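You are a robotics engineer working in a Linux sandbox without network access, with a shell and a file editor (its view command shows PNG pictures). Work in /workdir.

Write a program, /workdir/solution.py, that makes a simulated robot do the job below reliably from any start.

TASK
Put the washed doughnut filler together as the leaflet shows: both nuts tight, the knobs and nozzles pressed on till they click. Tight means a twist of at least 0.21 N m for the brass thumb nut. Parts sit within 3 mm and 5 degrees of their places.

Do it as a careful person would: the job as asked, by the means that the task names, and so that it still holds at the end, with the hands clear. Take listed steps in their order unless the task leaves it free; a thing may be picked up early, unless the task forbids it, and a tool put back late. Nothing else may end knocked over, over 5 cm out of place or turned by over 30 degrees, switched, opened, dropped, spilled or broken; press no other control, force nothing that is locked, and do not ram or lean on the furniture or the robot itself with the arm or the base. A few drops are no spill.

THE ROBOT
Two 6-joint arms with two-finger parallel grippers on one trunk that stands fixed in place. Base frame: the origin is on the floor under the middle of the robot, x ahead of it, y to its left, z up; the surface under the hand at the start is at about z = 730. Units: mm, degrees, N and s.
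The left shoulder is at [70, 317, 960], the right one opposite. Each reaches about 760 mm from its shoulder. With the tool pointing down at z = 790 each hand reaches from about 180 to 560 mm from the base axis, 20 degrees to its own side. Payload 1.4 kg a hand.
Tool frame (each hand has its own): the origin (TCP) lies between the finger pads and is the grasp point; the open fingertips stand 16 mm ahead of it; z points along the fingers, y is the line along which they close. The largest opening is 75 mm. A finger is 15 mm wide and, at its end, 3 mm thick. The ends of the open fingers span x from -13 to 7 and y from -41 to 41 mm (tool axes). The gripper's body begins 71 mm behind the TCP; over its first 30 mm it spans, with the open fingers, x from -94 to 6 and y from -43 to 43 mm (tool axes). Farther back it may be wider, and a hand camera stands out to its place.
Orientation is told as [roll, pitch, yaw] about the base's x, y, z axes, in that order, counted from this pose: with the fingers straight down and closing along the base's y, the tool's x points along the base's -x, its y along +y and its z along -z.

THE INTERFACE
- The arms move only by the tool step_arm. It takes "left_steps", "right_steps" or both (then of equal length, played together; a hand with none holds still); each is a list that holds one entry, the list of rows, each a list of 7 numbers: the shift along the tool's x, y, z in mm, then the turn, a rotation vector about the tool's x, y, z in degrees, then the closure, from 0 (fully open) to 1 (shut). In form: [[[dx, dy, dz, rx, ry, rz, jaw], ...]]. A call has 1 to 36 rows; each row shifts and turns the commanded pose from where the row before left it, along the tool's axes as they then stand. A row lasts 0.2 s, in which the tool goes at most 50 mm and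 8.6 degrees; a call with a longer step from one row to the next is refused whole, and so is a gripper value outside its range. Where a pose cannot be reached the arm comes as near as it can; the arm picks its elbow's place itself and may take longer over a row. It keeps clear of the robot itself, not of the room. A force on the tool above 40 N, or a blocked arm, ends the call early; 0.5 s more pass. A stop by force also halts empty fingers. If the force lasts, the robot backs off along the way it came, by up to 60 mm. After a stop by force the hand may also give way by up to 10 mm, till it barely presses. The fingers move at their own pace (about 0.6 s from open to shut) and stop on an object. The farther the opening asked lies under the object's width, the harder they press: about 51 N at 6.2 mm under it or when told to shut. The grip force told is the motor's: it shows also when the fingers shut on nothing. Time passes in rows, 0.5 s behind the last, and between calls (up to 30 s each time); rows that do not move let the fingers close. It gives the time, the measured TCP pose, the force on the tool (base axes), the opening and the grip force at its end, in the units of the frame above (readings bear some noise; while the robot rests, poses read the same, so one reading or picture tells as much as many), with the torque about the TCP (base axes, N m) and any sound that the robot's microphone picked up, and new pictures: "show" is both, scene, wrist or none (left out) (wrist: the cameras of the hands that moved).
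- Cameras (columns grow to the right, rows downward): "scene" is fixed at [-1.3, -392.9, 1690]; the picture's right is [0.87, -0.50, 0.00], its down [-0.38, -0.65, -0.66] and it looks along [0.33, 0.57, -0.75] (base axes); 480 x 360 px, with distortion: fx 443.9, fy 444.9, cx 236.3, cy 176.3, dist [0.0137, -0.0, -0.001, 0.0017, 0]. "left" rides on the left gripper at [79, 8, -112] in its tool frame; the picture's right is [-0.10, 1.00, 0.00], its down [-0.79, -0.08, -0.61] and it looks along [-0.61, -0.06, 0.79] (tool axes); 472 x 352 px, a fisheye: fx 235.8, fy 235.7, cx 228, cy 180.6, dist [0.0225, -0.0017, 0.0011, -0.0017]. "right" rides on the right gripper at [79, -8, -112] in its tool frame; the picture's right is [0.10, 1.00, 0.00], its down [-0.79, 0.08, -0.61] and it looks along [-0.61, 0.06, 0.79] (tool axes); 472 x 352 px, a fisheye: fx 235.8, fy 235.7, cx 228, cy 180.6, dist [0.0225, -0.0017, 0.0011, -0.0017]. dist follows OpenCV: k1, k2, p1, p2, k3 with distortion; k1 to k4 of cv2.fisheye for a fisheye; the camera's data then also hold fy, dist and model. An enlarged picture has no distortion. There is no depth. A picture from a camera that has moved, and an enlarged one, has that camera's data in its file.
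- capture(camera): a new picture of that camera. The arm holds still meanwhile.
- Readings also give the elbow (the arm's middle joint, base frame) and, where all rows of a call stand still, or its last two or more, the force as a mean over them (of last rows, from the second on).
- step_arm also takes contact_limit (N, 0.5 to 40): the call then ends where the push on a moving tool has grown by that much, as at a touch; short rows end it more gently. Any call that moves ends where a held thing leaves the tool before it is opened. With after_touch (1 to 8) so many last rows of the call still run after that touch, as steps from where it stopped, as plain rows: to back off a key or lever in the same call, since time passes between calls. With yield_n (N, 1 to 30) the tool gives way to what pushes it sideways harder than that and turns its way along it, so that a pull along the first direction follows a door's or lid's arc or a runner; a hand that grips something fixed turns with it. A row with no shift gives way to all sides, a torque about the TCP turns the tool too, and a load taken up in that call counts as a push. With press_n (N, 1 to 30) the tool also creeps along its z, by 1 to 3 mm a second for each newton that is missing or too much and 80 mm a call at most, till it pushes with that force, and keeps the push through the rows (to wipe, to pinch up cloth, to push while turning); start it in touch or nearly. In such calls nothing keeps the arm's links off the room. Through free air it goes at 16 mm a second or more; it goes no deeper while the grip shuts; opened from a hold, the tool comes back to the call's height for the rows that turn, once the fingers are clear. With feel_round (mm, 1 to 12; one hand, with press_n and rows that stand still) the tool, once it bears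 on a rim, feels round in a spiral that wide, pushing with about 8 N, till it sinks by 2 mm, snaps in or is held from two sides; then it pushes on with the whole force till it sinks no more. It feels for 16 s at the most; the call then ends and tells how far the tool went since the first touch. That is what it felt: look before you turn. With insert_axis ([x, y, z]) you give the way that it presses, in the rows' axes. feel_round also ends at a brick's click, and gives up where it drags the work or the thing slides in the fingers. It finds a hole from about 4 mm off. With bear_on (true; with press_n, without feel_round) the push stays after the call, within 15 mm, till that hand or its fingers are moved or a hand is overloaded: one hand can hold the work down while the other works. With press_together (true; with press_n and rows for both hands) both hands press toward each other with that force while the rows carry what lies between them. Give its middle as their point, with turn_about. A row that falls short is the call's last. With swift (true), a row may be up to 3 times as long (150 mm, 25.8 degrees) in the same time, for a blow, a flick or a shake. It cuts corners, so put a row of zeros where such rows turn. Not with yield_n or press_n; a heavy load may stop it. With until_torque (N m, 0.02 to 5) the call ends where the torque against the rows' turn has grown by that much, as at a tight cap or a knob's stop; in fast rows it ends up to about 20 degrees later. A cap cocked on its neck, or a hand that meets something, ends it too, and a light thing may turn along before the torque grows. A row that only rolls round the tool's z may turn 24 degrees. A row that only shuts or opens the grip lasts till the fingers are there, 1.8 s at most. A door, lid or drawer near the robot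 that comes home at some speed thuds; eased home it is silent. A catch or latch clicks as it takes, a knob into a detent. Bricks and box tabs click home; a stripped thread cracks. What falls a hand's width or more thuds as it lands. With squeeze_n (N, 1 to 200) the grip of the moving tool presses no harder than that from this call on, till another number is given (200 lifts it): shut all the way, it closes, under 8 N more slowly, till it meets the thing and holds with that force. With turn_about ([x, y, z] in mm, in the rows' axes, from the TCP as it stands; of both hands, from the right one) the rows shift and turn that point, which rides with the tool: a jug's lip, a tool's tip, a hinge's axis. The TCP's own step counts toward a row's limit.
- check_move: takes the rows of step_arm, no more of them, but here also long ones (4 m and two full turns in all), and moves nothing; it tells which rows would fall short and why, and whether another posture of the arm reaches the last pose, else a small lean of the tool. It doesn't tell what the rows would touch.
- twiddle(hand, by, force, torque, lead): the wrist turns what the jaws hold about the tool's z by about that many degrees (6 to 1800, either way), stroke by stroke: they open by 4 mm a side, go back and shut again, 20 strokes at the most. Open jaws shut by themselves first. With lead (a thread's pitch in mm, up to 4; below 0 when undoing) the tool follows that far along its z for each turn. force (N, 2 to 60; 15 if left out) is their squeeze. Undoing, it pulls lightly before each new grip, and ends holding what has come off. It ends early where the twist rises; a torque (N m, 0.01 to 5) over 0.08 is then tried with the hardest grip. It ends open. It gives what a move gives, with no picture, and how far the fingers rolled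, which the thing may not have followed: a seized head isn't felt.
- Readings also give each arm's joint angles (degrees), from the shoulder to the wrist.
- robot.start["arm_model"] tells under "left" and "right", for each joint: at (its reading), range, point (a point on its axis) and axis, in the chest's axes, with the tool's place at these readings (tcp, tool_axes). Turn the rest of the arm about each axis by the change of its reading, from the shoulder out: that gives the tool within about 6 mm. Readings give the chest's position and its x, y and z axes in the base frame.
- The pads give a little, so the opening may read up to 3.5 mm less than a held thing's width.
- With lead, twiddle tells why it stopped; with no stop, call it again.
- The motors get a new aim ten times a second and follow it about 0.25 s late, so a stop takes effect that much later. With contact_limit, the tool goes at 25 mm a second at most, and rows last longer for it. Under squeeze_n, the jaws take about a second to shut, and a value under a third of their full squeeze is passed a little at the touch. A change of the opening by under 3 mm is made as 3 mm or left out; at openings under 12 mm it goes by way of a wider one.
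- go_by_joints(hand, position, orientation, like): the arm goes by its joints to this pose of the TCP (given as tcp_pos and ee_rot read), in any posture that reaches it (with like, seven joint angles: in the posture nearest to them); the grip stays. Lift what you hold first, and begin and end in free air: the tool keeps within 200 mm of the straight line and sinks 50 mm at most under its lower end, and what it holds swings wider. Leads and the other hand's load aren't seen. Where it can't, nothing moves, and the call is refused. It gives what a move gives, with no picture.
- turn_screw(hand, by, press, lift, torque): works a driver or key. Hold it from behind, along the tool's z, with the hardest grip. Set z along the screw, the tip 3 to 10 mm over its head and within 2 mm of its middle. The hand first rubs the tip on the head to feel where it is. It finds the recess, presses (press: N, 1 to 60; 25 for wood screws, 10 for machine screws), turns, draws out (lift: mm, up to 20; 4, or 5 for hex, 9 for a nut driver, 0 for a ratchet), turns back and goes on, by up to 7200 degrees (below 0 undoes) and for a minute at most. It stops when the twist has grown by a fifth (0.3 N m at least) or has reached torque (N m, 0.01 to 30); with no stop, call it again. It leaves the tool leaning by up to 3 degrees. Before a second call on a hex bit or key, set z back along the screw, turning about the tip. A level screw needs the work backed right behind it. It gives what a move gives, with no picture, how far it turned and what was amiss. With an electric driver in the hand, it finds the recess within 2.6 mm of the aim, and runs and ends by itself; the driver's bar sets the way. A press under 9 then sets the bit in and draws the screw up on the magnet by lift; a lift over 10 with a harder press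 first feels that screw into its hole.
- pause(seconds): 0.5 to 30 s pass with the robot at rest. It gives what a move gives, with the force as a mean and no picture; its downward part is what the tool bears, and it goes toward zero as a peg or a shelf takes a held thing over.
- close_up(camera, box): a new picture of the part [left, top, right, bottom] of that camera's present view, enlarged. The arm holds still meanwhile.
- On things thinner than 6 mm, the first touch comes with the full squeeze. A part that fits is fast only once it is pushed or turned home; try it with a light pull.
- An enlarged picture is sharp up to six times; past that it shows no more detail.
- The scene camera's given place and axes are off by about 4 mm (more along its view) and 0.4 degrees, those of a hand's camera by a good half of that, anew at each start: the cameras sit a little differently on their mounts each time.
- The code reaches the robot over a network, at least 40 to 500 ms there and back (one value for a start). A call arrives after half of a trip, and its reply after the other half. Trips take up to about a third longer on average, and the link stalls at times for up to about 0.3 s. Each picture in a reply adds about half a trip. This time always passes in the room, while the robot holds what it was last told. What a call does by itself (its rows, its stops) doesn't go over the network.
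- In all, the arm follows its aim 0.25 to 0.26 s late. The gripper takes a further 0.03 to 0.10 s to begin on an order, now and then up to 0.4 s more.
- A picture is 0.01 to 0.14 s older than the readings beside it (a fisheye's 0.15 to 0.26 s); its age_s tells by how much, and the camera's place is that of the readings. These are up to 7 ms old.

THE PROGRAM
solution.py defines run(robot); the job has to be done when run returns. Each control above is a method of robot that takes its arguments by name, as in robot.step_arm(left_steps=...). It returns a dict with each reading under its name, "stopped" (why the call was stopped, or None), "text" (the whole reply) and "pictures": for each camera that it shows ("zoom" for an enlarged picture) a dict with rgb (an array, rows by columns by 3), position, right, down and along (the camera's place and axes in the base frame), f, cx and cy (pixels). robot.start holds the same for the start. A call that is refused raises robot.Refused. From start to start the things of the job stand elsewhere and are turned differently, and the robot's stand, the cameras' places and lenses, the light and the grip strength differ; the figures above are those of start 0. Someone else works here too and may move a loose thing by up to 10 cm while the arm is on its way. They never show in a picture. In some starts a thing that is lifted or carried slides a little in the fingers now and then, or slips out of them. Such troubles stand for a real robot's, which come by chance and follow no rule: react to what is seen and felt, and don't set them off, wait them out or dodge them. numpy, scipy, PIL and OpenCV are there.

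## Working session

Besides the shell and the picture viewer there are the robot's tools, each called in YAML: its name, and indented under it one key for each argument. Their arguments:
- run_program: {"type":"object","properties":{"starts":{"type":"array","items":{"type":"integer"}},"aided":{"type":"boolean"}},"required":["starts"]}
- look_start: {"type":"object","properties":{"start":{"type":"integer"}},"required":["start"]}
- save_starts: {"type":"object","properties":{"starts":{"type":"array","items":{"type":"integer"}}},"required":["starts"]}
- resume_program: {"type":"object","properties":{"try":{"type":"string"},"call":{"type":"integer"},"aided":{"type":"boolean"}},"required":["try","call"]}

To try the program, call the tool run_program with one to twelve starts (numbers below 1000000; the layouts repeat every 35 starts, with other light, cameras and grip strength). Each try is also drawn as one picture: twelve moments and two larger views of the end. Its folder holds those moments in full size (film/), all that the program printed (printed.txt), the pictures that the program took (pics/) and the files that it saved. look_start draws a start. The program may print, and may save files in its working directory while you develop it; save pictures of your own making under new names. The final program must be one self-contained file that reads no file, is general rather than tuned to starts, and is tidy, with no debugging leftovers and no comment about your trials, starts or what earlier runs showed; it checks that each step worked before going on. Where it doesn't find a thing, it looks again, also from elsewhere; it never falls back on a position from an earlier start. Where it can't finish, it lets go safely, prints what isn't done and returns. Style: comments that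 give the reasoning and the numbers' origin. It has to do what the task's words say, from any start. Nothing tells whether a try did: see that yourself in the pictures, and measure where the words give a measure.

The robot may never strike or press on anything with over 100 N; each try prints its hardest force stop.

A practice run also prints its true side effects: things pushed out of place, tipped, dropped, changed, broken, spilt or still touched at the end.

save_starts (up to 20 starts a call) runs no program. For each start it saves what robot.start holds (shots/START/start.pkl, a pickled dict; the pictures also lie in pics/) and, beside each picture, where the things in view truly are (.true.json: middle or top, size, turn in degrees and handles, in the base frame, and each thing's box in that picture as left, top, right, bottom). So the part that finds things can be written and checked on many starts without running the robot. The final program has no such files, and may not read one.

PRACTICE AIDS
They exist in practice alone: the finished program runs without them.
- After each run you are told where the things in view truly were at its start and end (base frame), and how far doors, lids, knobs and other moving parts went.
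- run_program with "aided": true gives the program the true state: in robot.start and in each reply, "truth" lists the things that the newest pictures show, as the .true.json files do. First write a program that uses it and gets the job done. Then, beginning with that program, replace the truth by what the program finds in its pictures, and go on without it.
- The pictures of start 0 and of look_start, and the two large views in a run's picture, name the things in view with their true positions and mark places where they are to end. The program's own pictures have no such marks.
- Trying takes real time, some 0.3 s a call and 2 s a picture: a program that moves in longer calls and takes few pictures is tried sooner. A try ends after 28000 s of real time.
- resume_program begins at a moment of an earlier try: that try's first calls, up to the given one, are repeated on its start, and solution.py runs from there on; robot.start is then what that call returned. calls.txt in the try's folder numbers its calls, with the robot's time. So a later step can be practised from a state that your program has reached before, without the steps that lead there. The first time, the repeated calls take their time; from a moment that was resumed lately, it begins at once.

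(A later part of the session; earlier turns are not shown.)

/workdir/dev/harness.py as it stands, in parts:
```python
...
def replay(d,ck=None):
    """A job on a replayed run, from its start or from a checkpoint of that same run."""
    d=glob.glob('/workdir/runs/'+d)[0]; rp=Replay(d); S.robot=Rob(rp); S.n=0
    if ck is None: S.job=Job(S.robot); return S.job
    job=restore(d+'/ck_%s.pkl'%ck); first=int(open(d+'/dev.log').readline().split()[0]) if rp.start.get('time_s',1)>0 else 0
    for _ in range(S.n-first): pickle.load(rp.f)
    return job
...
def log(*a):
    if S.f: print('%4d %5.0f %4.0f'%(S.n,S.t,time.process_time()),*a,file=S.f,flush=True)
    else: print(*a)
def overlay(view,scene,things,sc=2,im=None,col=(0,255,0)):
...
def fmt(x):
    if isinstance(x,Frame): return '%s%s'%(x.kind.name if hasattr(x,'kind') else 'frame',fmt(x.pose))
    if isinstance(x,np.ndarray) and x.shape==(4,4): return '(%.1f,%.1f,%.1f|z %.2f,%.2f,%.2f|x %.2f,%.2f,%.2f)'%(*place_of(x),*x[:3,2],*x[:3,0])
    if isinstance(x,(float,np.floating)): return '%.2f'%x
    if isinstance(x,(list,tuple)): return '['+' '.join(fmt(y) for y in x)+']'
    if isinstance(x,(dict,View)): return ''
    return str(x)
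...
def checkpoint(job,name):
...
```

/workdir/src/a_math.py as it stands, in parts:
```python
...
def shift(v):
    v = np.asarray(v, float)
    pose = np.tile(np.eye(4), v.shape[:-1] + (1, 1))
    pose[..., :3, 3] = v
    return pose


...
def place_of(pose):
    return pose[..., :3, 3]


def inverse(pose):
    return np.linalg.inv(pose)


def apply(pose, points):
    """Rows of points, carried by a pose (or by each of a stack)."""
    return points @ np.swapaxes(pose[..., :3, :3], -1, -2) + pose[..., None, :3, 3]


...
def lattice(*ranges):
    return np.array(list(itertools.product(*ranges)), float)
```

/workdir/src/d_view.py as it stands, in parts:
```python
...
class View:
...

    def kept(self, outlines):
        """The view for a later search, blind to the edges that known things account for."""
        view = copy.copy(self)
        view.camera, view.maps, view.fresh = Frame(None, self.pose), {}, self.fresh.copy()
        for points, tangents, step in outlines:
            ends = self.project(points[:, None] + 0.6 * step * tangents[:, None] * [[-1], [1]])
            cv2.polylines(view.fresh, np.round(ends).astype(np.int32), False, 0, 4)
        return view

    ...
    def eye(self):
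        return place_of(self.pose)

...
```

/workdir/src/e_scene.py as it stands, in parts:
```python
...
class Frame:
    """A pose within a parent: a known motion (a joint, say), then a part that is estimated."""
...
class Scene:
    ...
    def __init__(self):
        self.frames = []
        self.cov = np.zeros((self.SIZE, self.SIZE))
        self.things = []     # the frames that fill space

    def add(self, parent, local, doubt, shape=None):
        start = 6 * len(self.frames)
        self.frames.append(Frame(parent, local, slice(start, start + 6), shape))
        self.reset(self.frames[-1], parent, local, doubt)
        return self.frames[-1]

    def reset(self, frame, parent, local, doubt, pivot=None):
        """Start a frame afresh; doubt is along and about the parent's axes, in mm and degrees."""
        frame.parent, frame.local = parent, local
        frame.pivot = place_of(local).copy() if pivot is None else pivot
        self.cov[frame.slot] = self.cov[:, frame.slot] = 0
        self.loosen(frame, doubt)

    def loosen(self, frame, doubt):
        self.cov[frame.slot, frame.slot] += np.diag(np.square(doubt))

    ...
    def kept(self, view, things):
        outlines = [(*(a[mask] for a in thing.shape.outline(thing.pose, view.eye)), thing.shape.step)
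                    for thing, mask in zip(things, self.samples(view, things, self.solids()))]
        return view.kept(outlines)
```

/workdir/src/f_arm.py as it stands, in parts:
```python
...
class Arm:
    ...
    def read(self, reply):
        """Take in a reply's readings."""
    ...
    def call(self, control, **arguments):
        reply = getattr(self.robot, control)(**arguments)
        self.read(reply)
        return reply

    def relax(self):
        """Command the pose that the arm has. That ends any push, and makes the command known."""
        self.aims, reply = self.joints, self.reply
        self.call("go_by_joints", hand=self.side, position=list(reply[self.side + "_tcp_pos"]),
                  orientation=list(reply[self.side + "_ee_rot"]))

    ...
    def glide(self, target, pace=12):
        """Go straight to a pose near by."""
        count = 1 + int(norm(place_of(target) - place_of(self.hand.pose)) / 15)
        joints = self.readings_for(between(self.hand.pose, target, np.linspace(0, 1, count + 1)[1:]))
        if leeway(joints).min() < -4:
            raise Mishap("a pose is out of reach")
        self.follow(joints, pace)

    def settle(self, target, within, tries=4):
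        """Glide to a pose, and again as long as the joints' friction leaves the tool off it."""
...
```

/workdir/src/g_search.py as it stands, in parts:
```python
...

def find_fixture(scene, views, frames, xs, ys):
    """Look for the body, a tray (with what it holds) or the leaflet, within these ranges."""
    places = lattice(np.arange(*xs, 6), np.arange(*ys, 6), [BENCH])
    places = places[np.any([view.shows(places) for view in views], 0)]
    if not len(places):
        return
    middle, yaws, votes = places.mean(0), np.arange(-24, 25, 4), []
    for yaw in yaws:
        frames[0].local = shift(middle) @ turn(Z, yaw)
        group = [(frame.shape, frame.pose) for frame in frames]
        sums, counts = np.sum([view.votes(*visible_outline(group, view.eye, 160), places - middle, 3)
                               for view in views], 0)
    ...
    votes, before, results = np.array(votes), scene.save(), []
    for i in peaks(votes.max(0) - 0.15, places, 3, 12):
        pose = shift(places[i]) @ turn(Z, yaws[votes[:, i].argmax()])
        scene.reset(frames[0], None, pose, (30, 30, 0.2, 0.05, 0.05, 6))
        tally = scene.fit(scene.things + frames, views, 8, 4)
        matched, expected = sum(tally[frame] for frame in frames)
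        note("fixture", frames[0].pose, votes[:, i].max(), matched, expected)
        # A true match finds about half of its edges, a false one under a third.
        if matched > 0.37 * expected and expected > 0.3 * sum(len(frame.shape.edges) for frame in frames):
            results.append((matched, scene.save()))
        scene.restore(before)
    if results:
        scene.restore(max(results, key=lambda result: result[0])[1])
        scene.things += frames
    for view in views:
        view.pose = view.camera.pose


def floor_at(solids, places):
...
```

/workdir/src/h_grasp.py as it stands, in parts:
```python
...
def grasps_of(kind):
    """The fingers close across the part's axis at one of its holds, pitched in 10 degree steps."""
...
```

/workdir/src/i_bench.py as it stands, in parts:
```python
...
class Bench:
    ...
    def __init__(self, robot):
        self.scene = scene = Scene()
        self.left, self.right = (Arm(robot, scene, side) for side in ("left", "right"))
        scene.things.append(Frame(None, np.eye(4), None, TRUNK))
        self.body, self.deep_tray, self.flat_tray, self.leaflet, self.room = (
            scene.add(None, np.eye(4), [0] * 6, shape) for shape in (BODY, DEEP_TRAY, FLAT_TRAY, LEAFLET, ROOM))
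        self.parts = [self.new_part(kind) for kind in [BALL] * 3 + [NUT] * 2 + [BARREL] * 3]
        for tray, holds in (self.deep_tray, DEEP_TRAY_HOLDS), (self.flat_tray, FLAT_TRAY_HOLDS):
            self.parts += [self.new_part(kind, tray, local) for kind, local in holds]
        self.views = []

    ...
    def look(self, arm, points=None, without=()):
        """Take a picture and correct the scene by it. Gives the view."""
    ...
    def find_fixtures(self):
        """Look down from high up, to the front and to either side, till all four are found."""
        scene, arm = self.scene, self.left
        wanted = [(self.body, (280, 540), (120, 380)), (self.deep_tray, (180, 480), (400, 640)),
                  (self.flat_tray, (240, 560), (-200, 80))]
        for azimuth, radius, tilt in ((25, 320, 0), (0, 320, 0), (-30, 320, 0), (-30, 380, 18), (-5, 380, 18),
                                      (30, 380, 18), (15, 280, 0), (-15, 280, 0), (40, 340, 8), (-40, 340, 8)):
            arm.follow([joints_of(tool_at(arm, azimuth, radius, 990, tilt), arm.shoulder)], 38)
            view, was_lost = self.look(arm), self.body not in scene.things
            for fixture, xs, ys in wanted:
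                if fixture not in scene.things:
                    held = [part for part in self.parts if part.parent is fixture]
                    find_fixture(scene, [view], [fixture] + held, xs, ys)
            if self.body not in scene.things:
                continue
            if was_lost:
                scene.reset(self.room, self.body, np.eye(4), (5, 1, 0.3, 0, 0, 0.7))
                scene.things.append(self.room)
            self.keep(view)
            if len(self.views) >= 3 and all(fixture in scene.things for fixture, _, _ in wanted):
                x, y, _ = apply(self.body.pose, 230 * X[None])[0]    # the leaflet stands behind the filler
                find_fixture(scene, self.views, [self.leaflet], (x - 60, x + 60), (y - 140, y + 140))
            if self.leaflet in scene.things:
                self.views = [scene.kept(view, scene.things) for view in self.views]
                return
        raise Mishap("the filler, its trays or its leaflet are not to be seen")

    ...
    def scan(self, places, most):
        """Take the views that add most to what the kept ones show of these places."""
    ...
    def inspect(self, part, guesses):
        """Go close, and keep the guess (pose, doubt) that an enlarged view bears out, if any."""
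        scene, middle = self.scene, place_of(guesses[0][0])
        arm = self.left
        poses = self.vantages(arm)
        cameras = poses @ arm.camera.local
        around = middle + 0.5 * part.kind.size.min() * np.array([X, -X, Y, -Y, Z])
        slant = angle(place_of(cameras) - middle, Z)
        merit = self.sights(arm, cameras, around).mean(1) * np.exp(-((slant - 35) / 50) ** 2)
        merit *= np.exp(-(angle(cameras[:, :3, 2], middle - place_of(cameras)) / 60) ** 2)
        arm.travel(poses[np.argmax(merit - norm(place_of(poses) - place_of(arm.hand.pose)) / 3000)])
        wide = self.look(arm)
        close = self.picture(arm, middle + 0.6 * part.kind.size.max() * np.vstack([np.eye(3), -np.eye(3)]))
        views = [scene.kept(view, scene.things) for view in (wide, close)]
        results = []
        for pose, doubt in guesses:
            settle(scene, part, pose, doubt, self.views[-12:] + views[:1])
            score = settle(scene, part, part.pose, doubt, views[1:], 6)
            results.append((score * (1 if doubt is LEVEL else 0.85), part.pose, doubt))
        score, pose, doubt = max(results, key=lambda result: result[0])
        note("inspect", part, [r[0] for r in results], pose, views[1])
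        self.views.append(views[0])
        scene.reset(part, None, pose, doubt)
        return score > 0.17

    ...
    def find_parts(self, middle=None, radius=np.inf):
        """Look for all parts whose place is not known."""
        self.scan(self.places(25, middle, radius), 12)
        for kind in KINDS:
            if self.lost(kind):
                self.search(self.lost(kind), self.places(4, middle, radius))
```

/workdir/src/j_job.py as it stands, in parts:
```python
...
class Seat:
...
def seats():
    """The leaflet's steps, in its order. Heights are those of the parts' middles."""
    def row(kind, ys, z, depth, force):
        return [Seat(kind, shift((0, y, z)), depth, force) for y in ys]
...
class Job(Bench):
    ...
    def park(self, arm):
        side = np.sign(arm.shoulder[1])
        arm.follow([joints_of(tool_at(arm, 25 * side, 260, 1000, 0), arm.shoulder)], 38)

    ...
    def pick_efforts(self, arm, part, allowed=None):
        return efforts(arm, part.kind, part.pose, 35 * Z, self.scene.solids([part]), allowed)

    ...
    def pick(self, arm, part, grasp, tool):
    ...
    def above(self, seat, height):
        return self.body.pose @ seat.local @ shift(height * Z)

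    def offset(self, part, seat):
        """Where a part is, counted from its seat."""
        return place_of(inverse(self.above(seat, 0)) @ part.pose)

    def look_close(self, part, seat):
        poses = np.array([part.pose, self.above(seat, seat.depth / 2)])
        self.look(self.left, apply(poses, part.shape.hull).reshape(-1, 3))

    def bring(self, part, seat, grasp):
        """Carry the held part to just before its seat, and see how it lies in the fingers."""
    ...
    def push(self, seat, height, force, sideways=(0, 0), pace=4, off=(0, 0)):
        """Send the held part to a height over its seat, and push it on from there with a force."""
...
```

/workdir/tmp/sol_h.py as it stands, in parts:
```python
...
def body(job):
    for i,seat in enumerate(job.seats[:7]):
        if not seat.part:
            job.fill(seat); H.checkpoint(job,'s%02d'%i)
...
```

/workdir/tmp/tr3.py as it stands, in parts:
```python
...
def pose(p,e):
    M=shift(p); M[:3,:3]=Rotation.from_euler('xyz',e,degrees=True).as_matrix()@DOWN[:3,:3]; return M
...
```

```bash
cd /workdir && cat src/j_job.py dev/harness.py dev/res.py tmp/sh.py; cat solution.py; grep fixture runs/017_start1/dev.log
```

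```text
# ---------------------------------------------------------------------------------------------
# The job
# ---------------------------------------------------------------------------------------------
class Seat:
    """Where a part goes on the body, how deep it goes in, and how hard it is pressed there."""

    def __init__(self, kind, local, depth, force):
        self.kind, self.local, self.depth, self.force = kind, local, depth, force
        self.part = None


def seats():
    """The leaflet's steps, in its order. Heights are those of the parts' middles."""
    def row(kind, ys, z, depth, force):
        return [Seat(kind, shift((0, y, z)), depth, force) for y in ys]
    return (row(BALL, ROW, 82, 8, 0) + row(BARREL, ROW, 97, 8, 5) + row(PLATE, [0], 133, 25, 6)
            + row(NUT, STUDS, 151, 9, 4) + row(PISTON, ROW, 133.5, 69, 20) + row(BAR, [0], 176, 24, 6)
            + row(KNOB, ROW, 194.5, 12, 25)
            + [Seat(NOZZLE, shift((-72, y, 50.6)) @ turn(Y, -90), 16, 25) for y in ROW])


class Job(Bench):
    def __init__(self, robot):
        super().__init__(robot)
        self.seats = seats()

    def park(self, arm):
        side = np.sign(arm.shoulder[1])
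        arm.follow([joints_of(tool_at(arm, 25 * side, 260, 1000, 0), arm.shoulder)], 38)

    def prepare(self):
        self.left.relax()
        self.right.relax()
        self.park(self.right)
        self.find_fixtures()
        self.find_parts()

    def pick_efforts(self, arm, part, allowed=None):
        return efforts(arm, part.kind, part.pose, 35 * Z, self.scene.solids([part]), allowed)

    def seat_efforts(self, part, seat, allowed=None):
        goal = self.body.pose @ seat.local
        return efforts(self.left, part.kind, goal, (seat.depth + 12) * goal[:3, 2], self.scene.solids([part]), allowed)

    def aim(self, arm, goal):
        """The tool pose that brings the held part to a pose, by the least turn."""
        part = arm.load
        pose = part.pose
        if part.kind is BALL:
            wanted = pose.copy()
        elif part.kind.is_round:
            wanted = swing(pose[:3, 2], goal[:3, 2]) @ pose
        else:
            wanted = min(goal @ part.kind.spins, key=lambda spun: norm(turn_of(inverse(spun) @ pose)))
        wanted[:3, 3] = place_of(goal)
        return wanted @ inverse(part.local)

    def pick(self, arm, part, grasp, tool):
        scene = self.scene
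        relative = shift(-place_of(part.pose)) @ tool
        arm.grip(grasp.opening)
        arm.travel(tool @ shift(-BACK_OFF * Z))
        scene.loosen(part, (1.5, 1.5, 0.3, 0.3, 0.3, 2))
        self.look(arm)
        self.look(arm, apply(part.pose, part.shape.hull))
        spins = part.pose @ part.kind.spins @ grasp.pose
        tool = spins[np.argmin(norm(turn_of(inverse(spins) @ tool)))]
        note("pick", part, tool)
        arm.settle(tool @ shift(-25 * Z), 3)
        arm.settle(tool, 1.3)
        arm.grip(0)
        note("gripped", arm.opening, grasp.width)
        if not -5 < arm.opening - grasp.width < 2.5:
            arm.grip(grasp.opening)
            raise Mishap(f"the fingers missed the {part.kind.name}")
        arm.load, part.width = part, arm.opening
        scene.reset(part, arm.hand, inverse(grasp.pose), IN_HAND)
        arm.glide(shift(35 * Z) @ arm.hand.pose)

    def above(self, seat, height):
        return self.body.pose @ seat.local @ shift(height * Z)

    def offset(self, part, seat):
        """Where a part is, counted from its seat."""
        return place_of(inverse(self.above(seat, 0)) @ part.pose)

    def look_close(self, part, seat):
        poses = np.array([part.pose, self.above(seat, seat.depth / 2)])
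        self.look(self.left, apply(poses, part.shape.hull).reshape(-1, 3))

    def bring(self, part, seat, grasp):
        """Carry the held part to just before its seat, and see how it lies in the fingers."""
        arm = self.left
        allowed = np.array([g is grasp for g in grasps_of(part.kind)])
        costs, tools = self.seat_efforts(part, seat, allowed)
        arm.travel(shift((seat.depth + 16) * self.above(seat, 0)[:3, 2]) @ tools[allowed][0])
        self.look(arm)
        self.look_close(part, seat)
        arm.glide(self.aim(arm, self.above(seat, seat.depth + 7)), 8)
        self.look_close(part, seat)
        note("inhand", twist_between(inverse(grasp.pose), part.local, place_of(part.local)))

    def push(self, seat, height, force, sideways=(0, 0), pace=4, off=(0, 0)):
        """Send the held part to a height over its seat, and push it on from there with a force."""
        arm, pose = self.left, self.above(seat, height) @ shift((*off, 0))
        goal = arm.readings_for(self.aim(arm, pose))
        onward = arm.readings_for(self.aim(arm, pose @ shift(-4 * Z))) - goal
        tip = place_of(arm.load.pose @ shift(-seat.kind.size[2] / 2 * Z))
        aims = goal + arm.sag() + (3 * onward).clip(-FRICTION, FRICTION)
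        arm.steer([aims + arm.give(pose[:3, :3] @ [*sideways, -force], tip)], pace)
        return self.offset(arm.load, seat)

    def enter(self, part, seat):
        """Tap the part lightly on its seat's mouth, at and round the aim, till it goes in."""
        arm = self.left
        for off in [0 * X] * 2 + [*(1.3 * circle(4)), 0 * X, *(2.4 * circle(6))]:
            arm.settle(self.aim(arm, self.above(seat, seat.depth + 2.5) @ shift(off)), 0.8, 3)
            hover = self.offset(part, seat)
            reached = self.push(seat, seat.depth - 4, 1.5, off=off[:2])
            note("tap", off, hover, reached, arm.reply["left_contact_force"])
            if reached[2] < seat.depth - 3.5:
                return
            arm.glide(self.aim(arm, self.above(seat, seat.depth + 6)))
        raise Mishap(f"the {part.kind.name} does not go in")

    def let_go(self, part, grasp):
        arm = self.left
        self.scene.reset(part, self.body, inverse(self.body.pose) @ part.pose, (1, 1, 2, 2, 2, 1))
        arm.load = None
        arm.steer([arm.joints + arm.sag()], 10, 0)
        arm.grip(grasp.opening)
        arm.glide(arm.hand.pose @ shift(-BACK_OFF * Z))

    def put(self, part, seat, grasp):
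        arm, scene = self.left, self.scene
        self.bring(part, seat, grasp)
        if seat.force:
            self.enter(part, seat)
            note("pushed", self.push(seat, 0, seat.force), arm.reply["left_contact_force"])
        else:
            arm.settle(self.aim(arm, self.above(seat, 0)), 1.5)
        self.let_go(part, grasp)
        if part.kind is BALL:
            scene.reset(part, self.body, shift(-26 * Z) @ seat.local, (1, 1, 3, 0, 0, 0))
        self.look(arm)
        self.look(arm, apply(part.pose, part.shape.hull))
        note("placed", self.offset(part, seat), angle(part.pose[:3, 2], self.above(seat, 0)[:3, 2]))
        seat.part = part

    def fetch(self, seat):
        placed = [other.part for other in self.seats]
        options = []
        for part in self.parts:
            if part.kind is seat.kind and part not in placed and part in self.scene.things:
                costs, tools = self.pick_efforts(self.left, part)
                costs += self.seat_efforts(part, seat, np.isfinite(costs))[0] + [g.cost for g in grasps_of(part.kind)]
                options.append((costs.min(), part, grasps_of(part.kind)[costs.argmin()], tools[costs.argmin()]))
        cost, part, grasp, tool = min(options, key=lambda option: option[0])
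        note("plan", part, [o[0] for o in options], grasp.pose)
        if not np.isfinite(cost):
            raise Mishap("no grasp")
        self.pick(self.left, part, grasp, tool)
        return part, grasp

    def fill(self, seat):
        part, grasp = self.fetch(seat)
        self.put(part, seat, grasp)


IN_HAND = (2, 0.3, 2, 0.5, 3, 0.5)
"""Runs the sources with logging and checkpoints; resumes from a checkpoint when the robot starts mid-way."""
import os; os.environ['OMP_NUM_THREADS']='1'; os.environ['OPENBLAS_NUM_THREADS']='1'
import sys,glob,pickle,time,traceback,json,shutil
import numpy as np, cv2
cv2.setNumThreads(1)
np.set_printoptions(precision=2,suppress=True,linewidth=200)
def P(v,k): return v
for f in sorted(glob.glob('/workdir/src/*.py')): exec(compile(open(f).read(),f,'exec'))
G=dict(globals())
IDS={id(v):('g',k) for k,v in G.items() if isinstance(v,(Shape,Kind)) or k in('LEVEL','LEANING','SEATED')}
for k,v in G.items():
    if isinstance(v,Kind): IDS[id(v.shape)]=('s',k)
S=type('S',(),dict(robot=None,job=None,n=0,f=None,pics=0,t=0))
class Pk(pickle.Pickler):
    def persistent_id(s,o):
        if isinstance(o,Rob): return ('r',0)
        if isinstance(o,Grasp):
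            for k,v in G.items():
                if isinstance(v,Kind) and any(o is g for g in grasps_of(v)): return ('gr',(k,grasps_of(v).index(o)))
        return IDS.get(id(o))
class Up(pickle.Unpickler):
    def persistent_load(s,p): return S.robot if p[0]=='r' else G[p[1]] if p[0]=='g' else grasps_of(G[p[1][0]])[p[1][1]] if p[0]=='gr' else G[p[1]].shape
class Replay:
    """Gives back a run's replies in order, whatever is asked."""
    Refused=KeyError
    def __init__(s,d): s.f=open(d+'/log.pkl','rb'); s.start=s.next()[2]
    def next(s):
        n,k,r=pickle.load(s.f)
        for p in r['pictures'].values(): p['rgb']=cv2.imdecode(p['rgb'],1)
        return n,k,r
    def __getattr__(s,n):
        def f(**k):
            m,_,r=s.next(); assert m==n,(m,n); return r
        return f
def replay(d,ck=None):
    """A job on a replayed run, from its start or from a checkpoint of that same run."""
    d=glob.glob('/workdir/runs/'+d)[0]; rp=Replay(d); S.robot=Rob(rp); S.n=0
    if ck is None: S.job=Job(S.robot); return S.job
    job=restore(d+'/ck_%s.pkl'%ck); first=int(open(d+'/dev.log').readline().split()[0]) if rp.start.get('time_s',1)>0 else 0
    for _ in range(S.n-first): pickle.load(rp.f)
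    return job
class Rob:
    def __init__(s,r):
        s.r=r; s.start=r.start; s.Refused=r.Refused; s.f=None if isinstance(r,Replay) else open('log.pkl','wb'); s.dump('start',{},r.start)
    def dump(s,n,k,r):
        if not s.f: return
        r=dict(r); r['pictures']={c:{**p,'rgb':cv2.imencode('.png',p['rgb'])[1]} for c,p in r.get('pictures',{}).items()}
        pickle.dump((n,k,r),s.f); s.f.flush()
    def __getattr__(s,n):
        def f(**k):
            r=getattr(s.r,n)(**k); s.dump(n,k,r); S.n+=1; S.t=r.get('time_s',S.t)
            o={a:b for a,b in k.items() if not a.endswith('_steps') and a not in('camera','box')}
            if o or r.get('stopped'): log('  call',n,o,'STOP' if r.get('stopped') else '',r.get('stopped') or '',extra(r))
            elif 'sound' in r['text'] or 'microphone' in r['text']: log('  call',n,extra(r))
            return r
        return f
def extra(r):
    skip=('time_s','left_','right_','chest','left joints','right joints','stopped')
    h='left'
    return ' | '.join(l for l in r['text'].split('\n') if not l.startswith(skip))+(' F=%s T=%s w=%s'%(r.get(h+'_mean force',r.get(h+'_contact_force')),r.get(h+'_wrist_torque'),r.get(h+'_grip_width')) if 'time_s' in r else '')
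def log(*a):
    if S.f: print('%4d %5.0f %4.0f'%(S.n,S.t,time.process_time()),*a,file=S.f,flush=True)
    else: print(*a)
def overlay(view,scene,things,sc=2,im=None,col=(0,255,0)):
    if im is None:
        im=cv2.resize(view.image,None,fx=sc,fy=sc,interpolation=cv2.INTER_CUBIC); m=cv2.resize(view.clear,None,fx=sc,fy=sc,interpolation=0)==0; im[m]=im[m]*.8+[0,0,30]
    if not things: return im
    sol=scene.solids(things)+[s for t in things for s in t.shape.solids_at(t.pose)]
    for t,m in zip(things,scene.samples(view,things,sol)):
        if not m.any(): continue
        p,tg=(a[m] for a in t.shape.outline(t.pose,view.eye)); u,al,ac=view.lines(p,tg)
        for a,b in zip(u,al):
            q=(a+.5)*sc-.5; cv2.line(im,tuple(np.round((q-1.2*b)*16).astype(int)),tuple(np.round((q+1.2*b)*16).astype(int)),col,1,cv2.LINE_AA,4)
    return im
def fmt(x):
    if isinstance(x,Frame): return '%s%s'%(x.kind.name if hasattr(x,'kind') else 'frame',fmt(x.pose))
    if isinstance(x,np.ndarray) and x.shape==(4,4): return '(%.1f,%.1f,%.1f|z %.2f,%.2f,%.2f|x %.2f,%.2f,%.2f)'%(*place_of(x),*x[:3,2],*x[:3,0])
    if isinstance(x,(float,np.floating)): return '%.2f'%x
    if isinstance(x,(list,tuple)): return '['+' '.join(fmt(y) for y in x)+']'
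    if isinstance(x,(dict,View)): return ''
    return str(x)
def snap(view,things,tag=''):
    if not S.f: return
    os.makedirs('ov',exist_ok=True)
    cv2.imwrite('ov/%04d%s.jpg'%(S.n,tag),overlay(view,S.job.scene,things,1.5)[...,::-1],[1,88])
def note(what,*a):
    if what=='look':
        arm,view,things,m,e=a; snap(view,things); log('  look',arm.side[0],'f%d'%view.focal[0],'%.2f of %d'%(m/(e+1e-9),e)); return
    if what=='inspect':
        snap(a[-1],[Frame(None,a[2],None,a[0].shape)],'i'); log(what,a[0].kind.name,fmt(a[1]),fmt(a[2])); return
    if what=='view': snap(a[0],a[1],'v'); return
    log(what,*[fmt(x) for x in a])
def checkpoint(job,name):
    for v in job.views: v.maps={}
    views=job.views
    if name!='prepared': job.views=[]
    with open('ck_%s.pkl'%name,'wb') as f: Pk(f).dump((S.n,job))
    job.views=views
    r=job.left.reply
    json.dump([S.n,S.t,r['left_tcp_pos']],open('ck_%s.json'%name,'w'))
    log('CHECKPOINT',name,'call',S.n)
def restore(path):
    S.n,job=Up(open(path,'rb')).load(); S.job=job; return job
def run(robot,body):
    S.robot=robot=Rob(robot); S.f=open('dev.log','w'); job=None
    if robot.start.get('time_s',1)>0:
        want=json.load(open('/workdir/dev/resume.json')); start=os.getcwd().split('start')[-1].split('_')[0]
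        job=restore(want[start]); log('resumed',want[start])
    try:
        if job is None:
            job=S.job=Job(robot); job.prepare(); checkpoint(job,'prepared')
        body(job)
    except Exception:
        log(traceback.format_exc()); print(traceback.format_exc()[-400:])
import sys,json,glob,os
# res.py run checkpoint : point the harness at a checkpoint; prints the call number
d=glob.glob('/workdir/runs/'+sys.argv[1])[0]; p='/workdir/dev/resume.json'
c=json.load(open(p)) if os.path.exists(p) else {}
c[d.split('start')[-1].split('_')[0]]=d+'/ck_%s.pkl'%sys.argv[2]; json.dump(c,open(p,'w'))
print(os.path.basename(d),'call',json.load(open(d+'/ck_%s.json'%sys.argv[2]))[0])
import sys,glob,cv2,numpy as np
# sh.py run first last [cols] [scale]
run=glob.glob('/workdir/runs/%03d_start%s'%(int(sys.argv[1].split(':')[0]),(sys.argv[1].split(':')+['*'])[1]))[0]
sel=sys.argv[2]
fs=sorted(glob.glob(run+'/ov/*.jpg'))
def keep(f):
    b=f.split('/')[-1][:-4]; n=int(b[:4])
    if sel=='i': return b.endswith('i')
    for p in sel.split(','):
        a=p.split('-')
        if int(a[0])<=n<=int(a[-1]): return True
fs=[f for f in fs if keep(f)]
cols=int(sys.argv[3]) if len(sys.argv)>3 else 3; w=int(sys.argv[4]) if len(sys.argv)>4 else 500
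ims=[]
for f in fs:
    im=cv2.imread(f); s=w/im.shape[1]; im=cv2.resize(im,None,fx=s,fy=s,interpolation=cv2.INTER_AREA); im=cv2.convertScaleAbs(im,alpha=1.25)
    cv2.putText(im,f.split('/')[-1][:-4],(4,16),0,.55,(0,255,255),2); ims.append(im)
h=max(i.shape[0] for i in ims); ims=[np.pad(i,((0,h-i.shape[0]),(0,w-i.shape[1]),(0,0))) for i in ims]
while len(ims)%cols: ims.append(ims[0]*0)
cv2.imwrite('/workdir/tmp/s.png',np.vstack([np.hstack(ims[i:i+cols]) for i in range(0,len(ims),cols)]))
import sys; sys.path.insert(0,'/workdir/dev')
import harness as H
from harness import *
def body(job):
    for i,seat in enumerate(job.seats[:7]):
        if not seat.part:
            job.fill(seat); H.checkpoint(job,'s%02d'%i)
def run(robot): H.run(robot,body)
   5     6    1 fixture (434.9,283.9,730.0|z 0.00,-0.00,1.00|x 1.00,0.06,-0.00) 0.41 231.88 584.00
   5     6    1 fixture (429.5,303.5,730.0|z 0.00,0.00,1.00|x 1.00,0.04,-0.00) 0.37 178.41 581.00
   5     6    1 fixture (402.4,283.3,730.0|z -0.00,0.00,1.00|x 1.00,0.07,0.00) 0.34 131.00 578.00
   5     6    2 fixture (314.9,522.6,730.0|z 0.00,-0.00,1.00|x 1.00,0.07,-0.00) 0.48 366.10 598.00
   5     6    2 fixture (315.8,523.3,730.0|z 0.00,-0.00,1.00|x 1.00,0.06,-0.00) 0.30 364.89 599.00
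   5     6    2 fixture (317.5,470.0,730.0|z 0.00,-0.00,1.00|x 1.00,0.07,-0.00) 0.29 231.57 606.00
   5     6    2 fixture (424.6,0.6,730.0|z -0.00,0.00,1.00|x 1.00,0.04,0.00) 0.21 56.60 242.00
   5     6    3 fixture (418.3,-2.2,730.0|z 0.00,0.00,1.00|x 1.00,0.00,-0.00) 0.21 86.00 235.00
   5     6    3 fixture (426.2,77.8,730.0|z 0.00,0.00,1.00|x 1.00,0.00,-0.00) 0.20 79.06 446.00
   7    11    4 fixture (394.1,-17.1,730.0|z 0.00,-0.00,1.00|x 1.00,-0.02,-0.00) 0.56 488.78 701.00
   7    11    4 fixture (391.8,-19.5,730.0|z 0.00,-0.00,1.00|x 1.00,-0.03,-0.00) 0.50 480.03 701.00
   7    11    4 fixture (392.0,-19.0,730.0|z 0.00,-0.00,1.00|x 1.00,-0.02,-0.00) 0.50 489.18 701.00
   9    15    6 fixture (691.3,300.5,730.0|z 0.00,-0.00,1.00|x 1.00,0.02,-0.00) 0.36 62.37 245.00
   9    15    6 fixture (691.6,292.3,730.0|z -0.00,-0.00,1.00|x 1.00,0.08,0.00) 0.35 63.70 259.00
   9    15    7 fixture (689.3,274.8,730.0|z -0.00,-0.00,1.00|x 1.00,0.00,0.00) 0.35 62.25 238.00
  11    19    8 fixture (689.4,271.4,730.0|z 0.00,-0.00,1.00|x 1.00,0.02,-0.00) 0.40 102.39 393.00
  11    19    9 fixture (692.4,163.1,730.0|z 0.00,0.00,1.00|x 1.00,0.02,-0.00) 0.37 98.77 434.00
  11    19   10 fixture (682.4,275.4,730.0|z -0.00,0.00,1.00|x 1.00,-0.03,0.00) 0.37 120.33 393.00
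  13    24   11 fixture (680.2,266.4,730.0|z -0.00,0.00,1.00|x 1.00,-0.01,0.00) 0.41 175.60 502.00
  13    24   12 fixture (689.3,266.0,730.0|z 0.00,-0.00,1.00|x 1.00,0.01,-0.00) 0.40 146.76 503.00
  13    24   13 fixture (679.6,271.0,730.0|z -0.00,0.00,1.00|x 1.00,-0.05,0.00) 0.40 158.11 502.00
  15    30   15 fixture (679.9,266.8,730.0|z -0.00,0.00,1.00|x 1.00,-0.02,0.00) 0.42 221.80 654.00
  15    30   16 fixture (687.9,267.0,730.0|z 0.00,0.00,1.00|x 1.00,-0.00,-0.00) 0.42 187.07 659.00
  15    30   17 fixture (681.3,274.6,730.0|z -0.00,0.00,1.00|x 1.00,-0.09,0.00) 0.41 171.47 657.00
  17    37   20 fixture (679.1,265.2,730.0|z -0.00,0.00,1.00|x 1.00,-0.01,0.00) 0.40 227.83 676.00
  17    37   21 fixture (689.6,267.3,730.0|z -0.00,-0.00,1.00|x 1.00,-0.00,0.00) 0.39 180.45 676.00
  17    37   22 fixture (681.8,270.5,729.9|z 0.00,0.00,1.00|x 1.00,-0.03,-0.00) 0.39 214.40 672.00
  19    44   25 fixture (681.8,270.9,730.0|z 0.00,-0.00,1.00|x 1.00,-0.04,-0.00) 0.41 244.01 758.00
  19    44   26 fixture (678.4,264.8,730.0|z -0.00,-0.00,1.00|x 1.00,-0.00,0.00) 0.41 250.58 759.00
  19    44   28 fixture (690.6,267.0,730.0|z -0.00,-0.00,1.00|x 1.00,0.01,0.00) 0.41 198.75 763.00
  21    53   31 fixture (678.9,265.5,730.0|z -0.00,-0.00,1.00|x 1.00,-0.01,0.00) 0.43 304.37 892.00
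  21    53   32 fixture (677.9,272.3,730.0|z -0.00,-0.00,1.00|x 1.00,-0.05,0.00) 0.43 290.69 896.00
  21    53   34 fixture (682.9,268.5,730.0|z 0.00,-0.00,1.00|x 1.00,-0.02,-0.00) 0.41 270.57 891.00
  23    63   37 fixture (681.5,270.6,730.0|z 0.00,0.00,1.00|x 1.00,-0.02,-0.00) 0.45 300.23 1012.00
  23    63   38 fixture (684.1,268.2,730.0|z 0.00,0.00,1.00|x 1.00,-0.01,-0.00) 0.44 318.82 1010.00
  23    63   40 fixture (676.3,276.6,730.0|z 0.00,0.00,1.00|x 1.00,-0.09,-0.00) 0.42 278.95 1022.00
    self.find_fixtures()
  File "/workdir/src/i_bench.py", line 88, in find_fixtures
```

View /workdir/start0/pics/000_scene.png

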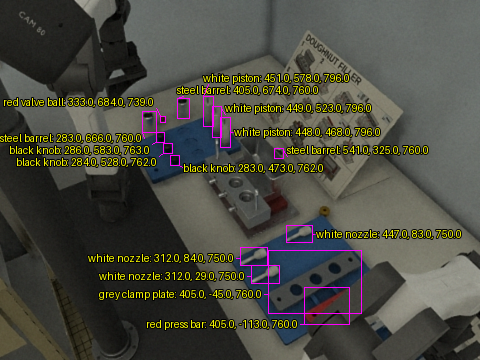

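```bash
cd /workdir && cat > tmp/t5.py <<'E'
import sys; sys.path.insert(0,'/workdir/dev')
from harness import *
import harness as H
job=replay('017_start1')
job.left.relax(); job.right.relax(); job.park(job.right)
H.note=lambda *a:None
try: job.find_fixtures()
except Exception as e: print(repr(e))
sc=job.scene
sc.reset(job.leaflet,None,shift((679,265.5,730)),(30,30,.2,.05,.05,6)); 
t=sc.fit(sc.things+[job.leaflet],job.views,8,4); print(t[job.leaflet],fmt(job.leaflet.pose),fmt(job.body.pose))
ims=[overlay(v,sc,sc.things+[job.leaflet],1.6)[...,::-1] for v in [job.views[i] for i in (0,1,4,5)]]
cv2.imwrite('tmp/s.png',np.vstack([np.hstack(ims[:2]),np.hstack(ims[2:])]))
E
python tmp/t5.py | tail -3
```

```text
  call go_by_joints {'hand': 'right', 'position': [398.5, -302.3, 883.2], 'orientation': [-0.4, 0.0, -0.1]}    F=[-0.1, -0.7, 0.6] T=[-0.02, 0.01, 0.04] w=75.0
Mishap('the filler, its trays or its leaflet are not to be seen')
[ 345.29 1012.  ] (680.2,265.6,730.0|z -0.00,0.00,1.00|x 1.00,-0.00,0.00) (428.7,271.9,730.1|z -0.00,0.00,1.00|x 1.00,-0.00,0.00)
```

View /workdir/tmp/s.png

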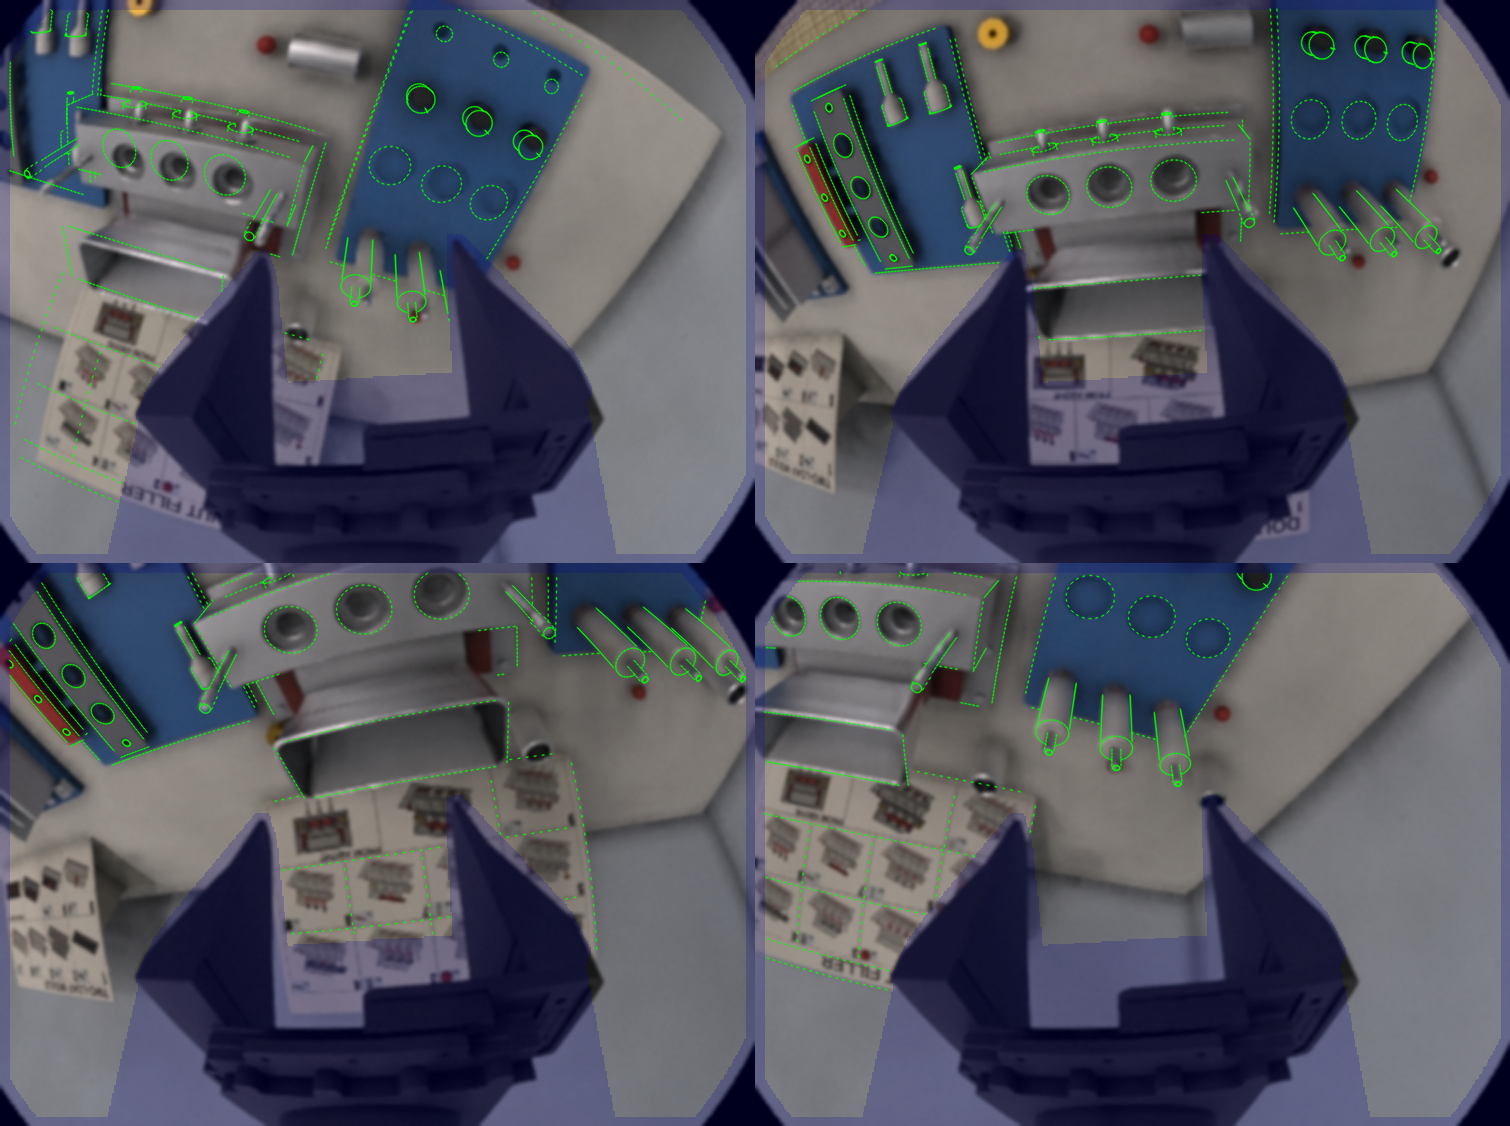

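```bash
cd /workdir && python - <<'E'
import re
def sub(f,a,b,n=1):
    s=open(f).read(); assert s.count(a)>=1,(f,a); open(f,'w').write(s.replace(a,b) if n==0 else s.replace(a,b,n))
sub('src/d_view.py','''    def kept(self, outlines):
        """The view for a later search, blind to the edges that known things account for."""
        view = copy.copy(self)
        view.camera, view.maps, view.fresh = Frame(None, self.pose), {}, self.fresh.copy()
''','''    def kept(self, camera, outlines):
        """The view for a later search, blind to the edges that known things account for."""
        view = copy.copy(self)
        view.camera, view.maps, view.fresh = camera, {}, self.fresh.copy()
''')
sub('src/e_scene.py','''        return view.kept(outlines)''','''        return view.kept(Frame(self.anchor, inverse(self.anchor.pose) @ view.pose), outlines)''')
sub('src/e_scene.py','''        self.things = []     # the frames that fill space
''','''        self.things = []     # the frames that fill space
        self.anchor = self.add(None, np.eye(4), [0] * 6, BODY)    # bolted down: all else is told from it
''')
sub('src/e_scene.py','''    def loosen(self''','''    def set_down(self, frame, pose, doubt):
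        self.reset(frame, self.anchor, inverse(self.anchor.pose) @ pose, doubt)

    def loosen(self''')
sub('src/i_bench.py','''        self.body, self.deep_tray, self.flat_tray, self.leaflet, self.room = (
            scene.add(None, np.eye(4), [0] * 6, shape) for shape in (BODY, DEEP_TRAY, FLAT_TRAY, LEAFLET, ROOM))''','''        self.body = scene.anchor
        self.deep_tray, self.flat_tray, self.leaflet, self.room = (
            scene.add(None, np.eye(4), [0] * 6, shape) for shape in (DEEP_TRAY, FLAT_TRAY, LEAFLET, ROOM))''')
sub('src/i_bench.py','scene.reset(part, None, pose, doubt)','scene.set_down(part, pose, doubt)')
sub('src/g_search.py','scene.reset(part, None, pose, doubt)','scene.set_down(part, pose, doubt)')
sub('src/j_job.py','self.scene.reset(part, self.body, inverse(self.body.pose) @ part.pose, (1, 1, 2, 2, 2, 1))','self.scene.set_down(part, part.pose, (1, 1, 2, 2, 2, 1))')
sub('src/i_bench.py','''        self.scan(self.places(25, middle, radius), 12)
''','''        self.scan(self.places(25, middle, radius), 12)
        for view in self.views:
            view.pose = view.camera.pose
''')
sub('src/g_search.py','def find_fixture(scene, views, frames, xs, ys):','def find_fixture(scene, views, frames, xs, ys, share=0.37):')
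sub('src/g_search.py','matched > 0.37 * expected','matched > share * expected')
sub('src/g_search.py','''    places = lattice(np.arange(*xs, 6), np.arange(*ys, 6), [BENCH])
''','''    for view in views:
        view.pose = view.camera.pose
    places = lattice(np.arange(*xs, 6), np.arange(*ys, 6), [BENCH])
''')
sub('src/i_bench.py','(y - 140, y + 140))','(y - 140, y + 140), 0.28)')
sub('src/j_job.py','row(PLATE, [0], 133, 25, 6)','row(PLATE, [0], 129, 29, 6)')
sub('src/j_job.py','row(NUT, STUDS, 151, 9, 4)','row(NUT, STUDS, 143, 17, 4)')
E
python tmp/t5.py | tail -12; python dev/res.py 017_start4 s06; grep -v -e '  look' -e go_by -e fixture -e settle -e CHECK runs/017_start4/dev.log | tail -22; grep -n -i -A3 "nut" runs/017_start4/*.txt | head -20; ls runs/017_start4
```

```text
  call go_by_joints {'hand': 'left', 'position': [243.1, 355.0, 1013.6], 'orientation': [0.3, 0.3, -0.3]}    F=[0.6, -0.5, -0.4] T=[0.0, 0.0, -0.01] w=75.0
  call go_by_joints {'hand': 'right', 'position': [398.5, -302.3, 883.2], 'orientation': [-0.4, 0.0, -0.1]}    F=[-0.1, -0.7, 0.6] T=[-0.02, 0.01, 0.04] w=75.0
[46.38 66.  ] (684.2,267.3,730.0|z -0.00,-0.00,1.00|x 1.00,-0.00,0.00) (426.8,271.9,729.8|z -0.00,0.00,1.00|x 1.00,-0.00,0.00)
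017_start4 call 212
 140   239   41 placed [0.47 0.7  0.41] 0.11
 140   239   41 plan barrel(558.9,475.6,759.9|z 0.02,0.01,1.00|x 1.00,-0.00,-0.02) [0.48 0.49] (-5.6,0.0,22.5|z 0.34,0.00,-0.94|x -0.94,0.00,-0.34)
 144   244   41 pick barrel(558.8,475.9,759.9|z 0.01,0.01,1.00|x 1.00,-0.00,-0.01) (553.8,474.6,782.4|z 0.32,0.08,-0.94|x -0.91,-0.24,-0.33)
 149   253   41 gripped 34.90 36.00
 155   264   42 inhand [-1.45  0.05  0.   -0.21 -0.15  0.07]
 159   270   42 tap [0. 0. 0.] [ 0.31 -0.27 10.06] [-0.87  0.71  2.2 ] [0.50 -0.20 -0.90]
 160   272   42 pushed [-0.83  0.7   0.13] [-0.50 -0.70 5.10]
 165   277   43 placed [-0.44  0.65 -0.09] 1.09
 165   277   43 plan barrel(577.1,348.0,758.6|z 0.02,-0.01,1.00|x 1.00,-0.00,-0.02) [0.48] (-5.6,0.0,22.5|z 0.34,0.00,-0.94|x -0.94,0.00,-0.34)
 169   282   43 pick barrel(577.3,348.5,758.5|z 0.01,-0.01,1.00|x 1.00,-0.00,-0.01) (572.2,349.9,781.1|z 0.32,-0.08,-0.94|x -0.91,0.25,-0.33)
 174   290   43 gripped 35.30 36.00
 180   301   44 inhand [-0.7  -0.18  0.28 -0.04 -1.29  0.02]
 184   307   44 tap [0. 0. 0.] [ 1.41 -0.25 10.95] [0.38 0.16 2.72] [0.60 -0.50 -0.50]
 185   309   44 pushed [-0.49  0.49 -0.99] [-0.20 0.00 3.20]
 190   314   45 placed [-0.19 -0.01 -1.  ] 0.95
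 190   314   45 plan plate(391.3,-115.0,760.3|z 0.00,0.00,1.00|x -0.14,0.99,-0.00) [0.36] (-0.0,-5.6,6.5|z 0.00,0.34,-0.94|x -0.00,-0.94,-0.34)
 194   319   45 pick plate(391.1,-115.1,760.3|z -0.00,0.00,1.00|x -0.14,0.99,-0.00) (385.6,-115.9,766.8|z 0.34,0.05,-0.94|x -0.93,-0.14,-0.34)
 198   326   45 gripped 49.70 50.00
 204   336   46 inhand [ 0.16 -0.1  -1.78  0.09  0.27 -0.08]
 206   340   46 tap [0. 0. 0.] [-0.07 -0.15 28.41] [-0.33  0.14 18.83] [2.10 1.30 -0.20]
 207   343   46 pushed [-0.97  0.8  -3.23] [0.60 0.50 2.60]
 212   348   46 placed [-0.33  1.53 -2.86] 0.74
calls.txt
ck_prepared.json
ck_prepared.pkl
ck_s00.json
ck_s00.pkl
ck_s01.json
ck_s01.pkl
ck_s02.json
ck_s02.pkl
ck_s03.json
ck_s03.pkl
ck_s04.json
ck_s04.pkl
ck_s05.json
ck_s05.pkl
ck_s06.json
ck_s06.pkl
dev.log
film
film.png
log.pkl
ov
pics
printed.txt
solution.pyTraceback (most recent call last):
  File "/workdir/tmp/t5.py", line 12, in <module>
    ims=[overlay(v,sc,sc.things+[job.leaflet],1.6)[...,::-1] for v in [job.views[i] for i in (0,1,4,5)]]
                                                                       ~~~~~~~~~^^^
IndexError: list index out of range
```

```bash
cd /workdir && cat > solution.py <<'E'
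import sys; sys.path.insert(0,'/workdir/dev')
import harness as H
from harness import *
def body(job):
    job.scene.anchor=job.body
    job.seats[7:]=seats()[7:]
    arm=job.left; seat=job.seats[7]
    for p in job.parts:
        if p.kind is NUT: log(fmt(p),p in job.scene.things)
    ok=np.array([abs(g.pose[2,2]+1)<1e-6 and abs(g.pose[0,3])<1e-6 for g in grasps_of(NUT)])
    opts=[]
    for p in job.parts:
        if p.kind is NUT and p in job.scene.things:
            c,t=job.pick_efforts(arm,p,ok); c+=[g.cost for g in grasps_of(NUT)]; opts.append((c.min(),p,grasps_of(NUT)[c.argmin()],t[c.argmin()]))
    log([o[0] for o in opts])
    c,part,grasp,tool=min(opts,key=lambda o:o[0])
    job.pick(arm,part,grasp,tool)
    job.bring(part,seat,grasp)
    job.gr=grasp
    checkpoint(job,'nutheld')
    for off in (0,0),(0,0),(3,0):
        off=np.array([*off,0.])
        arm.settle(job.aim(arm, job.above(seat, seat.depth + 3) @ shift(off)), 0.8, 3)
        log('hover',job.offset(part,seat))
        log('tap',job.push(seat,seat.depth-4,1.5,off=off[:2]),arm.reply['left_contact_force'])
        log('tap',job.push(seat,seat.depth-8,4,off=off[:2]),arm.reply['left_contact_force'])
        job.look_close(part,seat); log(job.offset(part,seat))
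        arm.glide(job.aim(arm, job.above(seat, seat.depth + 6)))
    arm.settle(job.aim(arm, job.above(seat, seat.depth + 3)), 0.8, 3)
    log('tap',job.push(seat,seat.depth-4,1.5),arm.reply['left_contact_force'])
    checkpoint(job,'nuton')
    r=arm.call('twiddle',hand='left',by=360,force=15,lead=1.25); log(r['text'])
    arm.load=None; job.scene.set_down(part,job.above(seat,13),(1,1,4,2,2,0)); arm.jaw=1-arm.opening/75; arm.relax()
    job.look(arm); job.look(arm,apply(part.pose,part.shape.hull)); log(job.offset(part,seat), place_of(inverse(job.above(seat,0))@arm.hand.pose))
def run(robot): H.run(robot,body)
E
```

```text
(no output)
```

resume_program:
  try: "017_start4"
  call: 212

```text
start 4: the program ran to its end; ended at 462 s after 36 calls; force stops 0; side effects: none; picture: runs/018_start4/film.png
truly, at the start (base frame, mm): red valve ball middle [497.0, 622.0, 739.0], turned 110.0 degrees; steel barrel middle [540.0, 481.0, 760.0], turned 145.0 degrees; white piston middle [482.0, 545.0, 796.0], turned -92.0 degrees; red valve ball middle [304.0, 204.0, 739.0], turned 5.0 degrees; steel barrel middle [557.0, 354.0, 760.0], turned 45.0 degrees; white piston middle [481.0, 490.0, 796.0], turned -92.0 degrees; red valve ball middle [324.0, 617.0, 739.0], turned 177.0 degrees; steel barrel middle [232.0, 350.0, 760.0], turned 117.0 degrees; white piston middle [479.0, 435.0, 796.0], turned -92.0 degrees; grey clamp plate middle [372.0, -106.0, 760.0], turned 8.0 degrees; red press bar middle [382.0, -173.0, 760.0], turned 8.0 degrees; black knob middle [317.0, 550.0, 763.0], turned -92.0 degrees; white nozzle middle [269.0, -46.0, 750.0], turned -82.0 degrees; black knob middle [316.0, 495.0, 762.0], turned -92.0 degrees; white nozzle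 middle [261.0, 8.0, 750.0], turned -82.0 degrees; black knob middle [314.0, 440.0, 762.0], turned -92.0 degrees
truly, at the end (base frame, mm): steel barrel middle [374.0, 280.0, 827.0], turned 86.0 degrees; white piston middle [482.0, 545.0, 796.0], turned -92.0 degrees; steel barrel middle [374.0, 170.0, 827.0], turned 106.0 degrees; white piston middle [481.0, 490.0, 796.0], turned -92.0 degrees; steel barrel middle [374.0, 225.0, 827.0], turned -167.0 degrees; white piston middle [479.0, 435.0, 796.0], turned -92.0 degrees; grey clamp plate middle [374.0, 225.0, 859.0], turned -90.0 degrees; red press bar middle [382.0, -173.0, 760.0], turned 8.0 degrees; black knob middle [317.0, 550.0, 763.0], turned -92.0 degrees; white nozzle middle [269.0, -46.0, 750.0], turned -82.0 degrees; black knob middle [316.0, 495.0, 762.0], turned -92.0 degrees; white nozzle middle [261.0, 8.0, 750.0], turned -82.0 degrees; black knob middle [314.0, 440.0, 762.0], turned -92.0 degrees; white nozzle middle [395.0, 28.0, 750.0], turned -82.0 degrees; brass thumb nut middle [375.0, 327.0, 880.0], turned -45.0 degrees; blue drying board middle [376.0, 493.0, 740.0], turned -92.0 degrees
```

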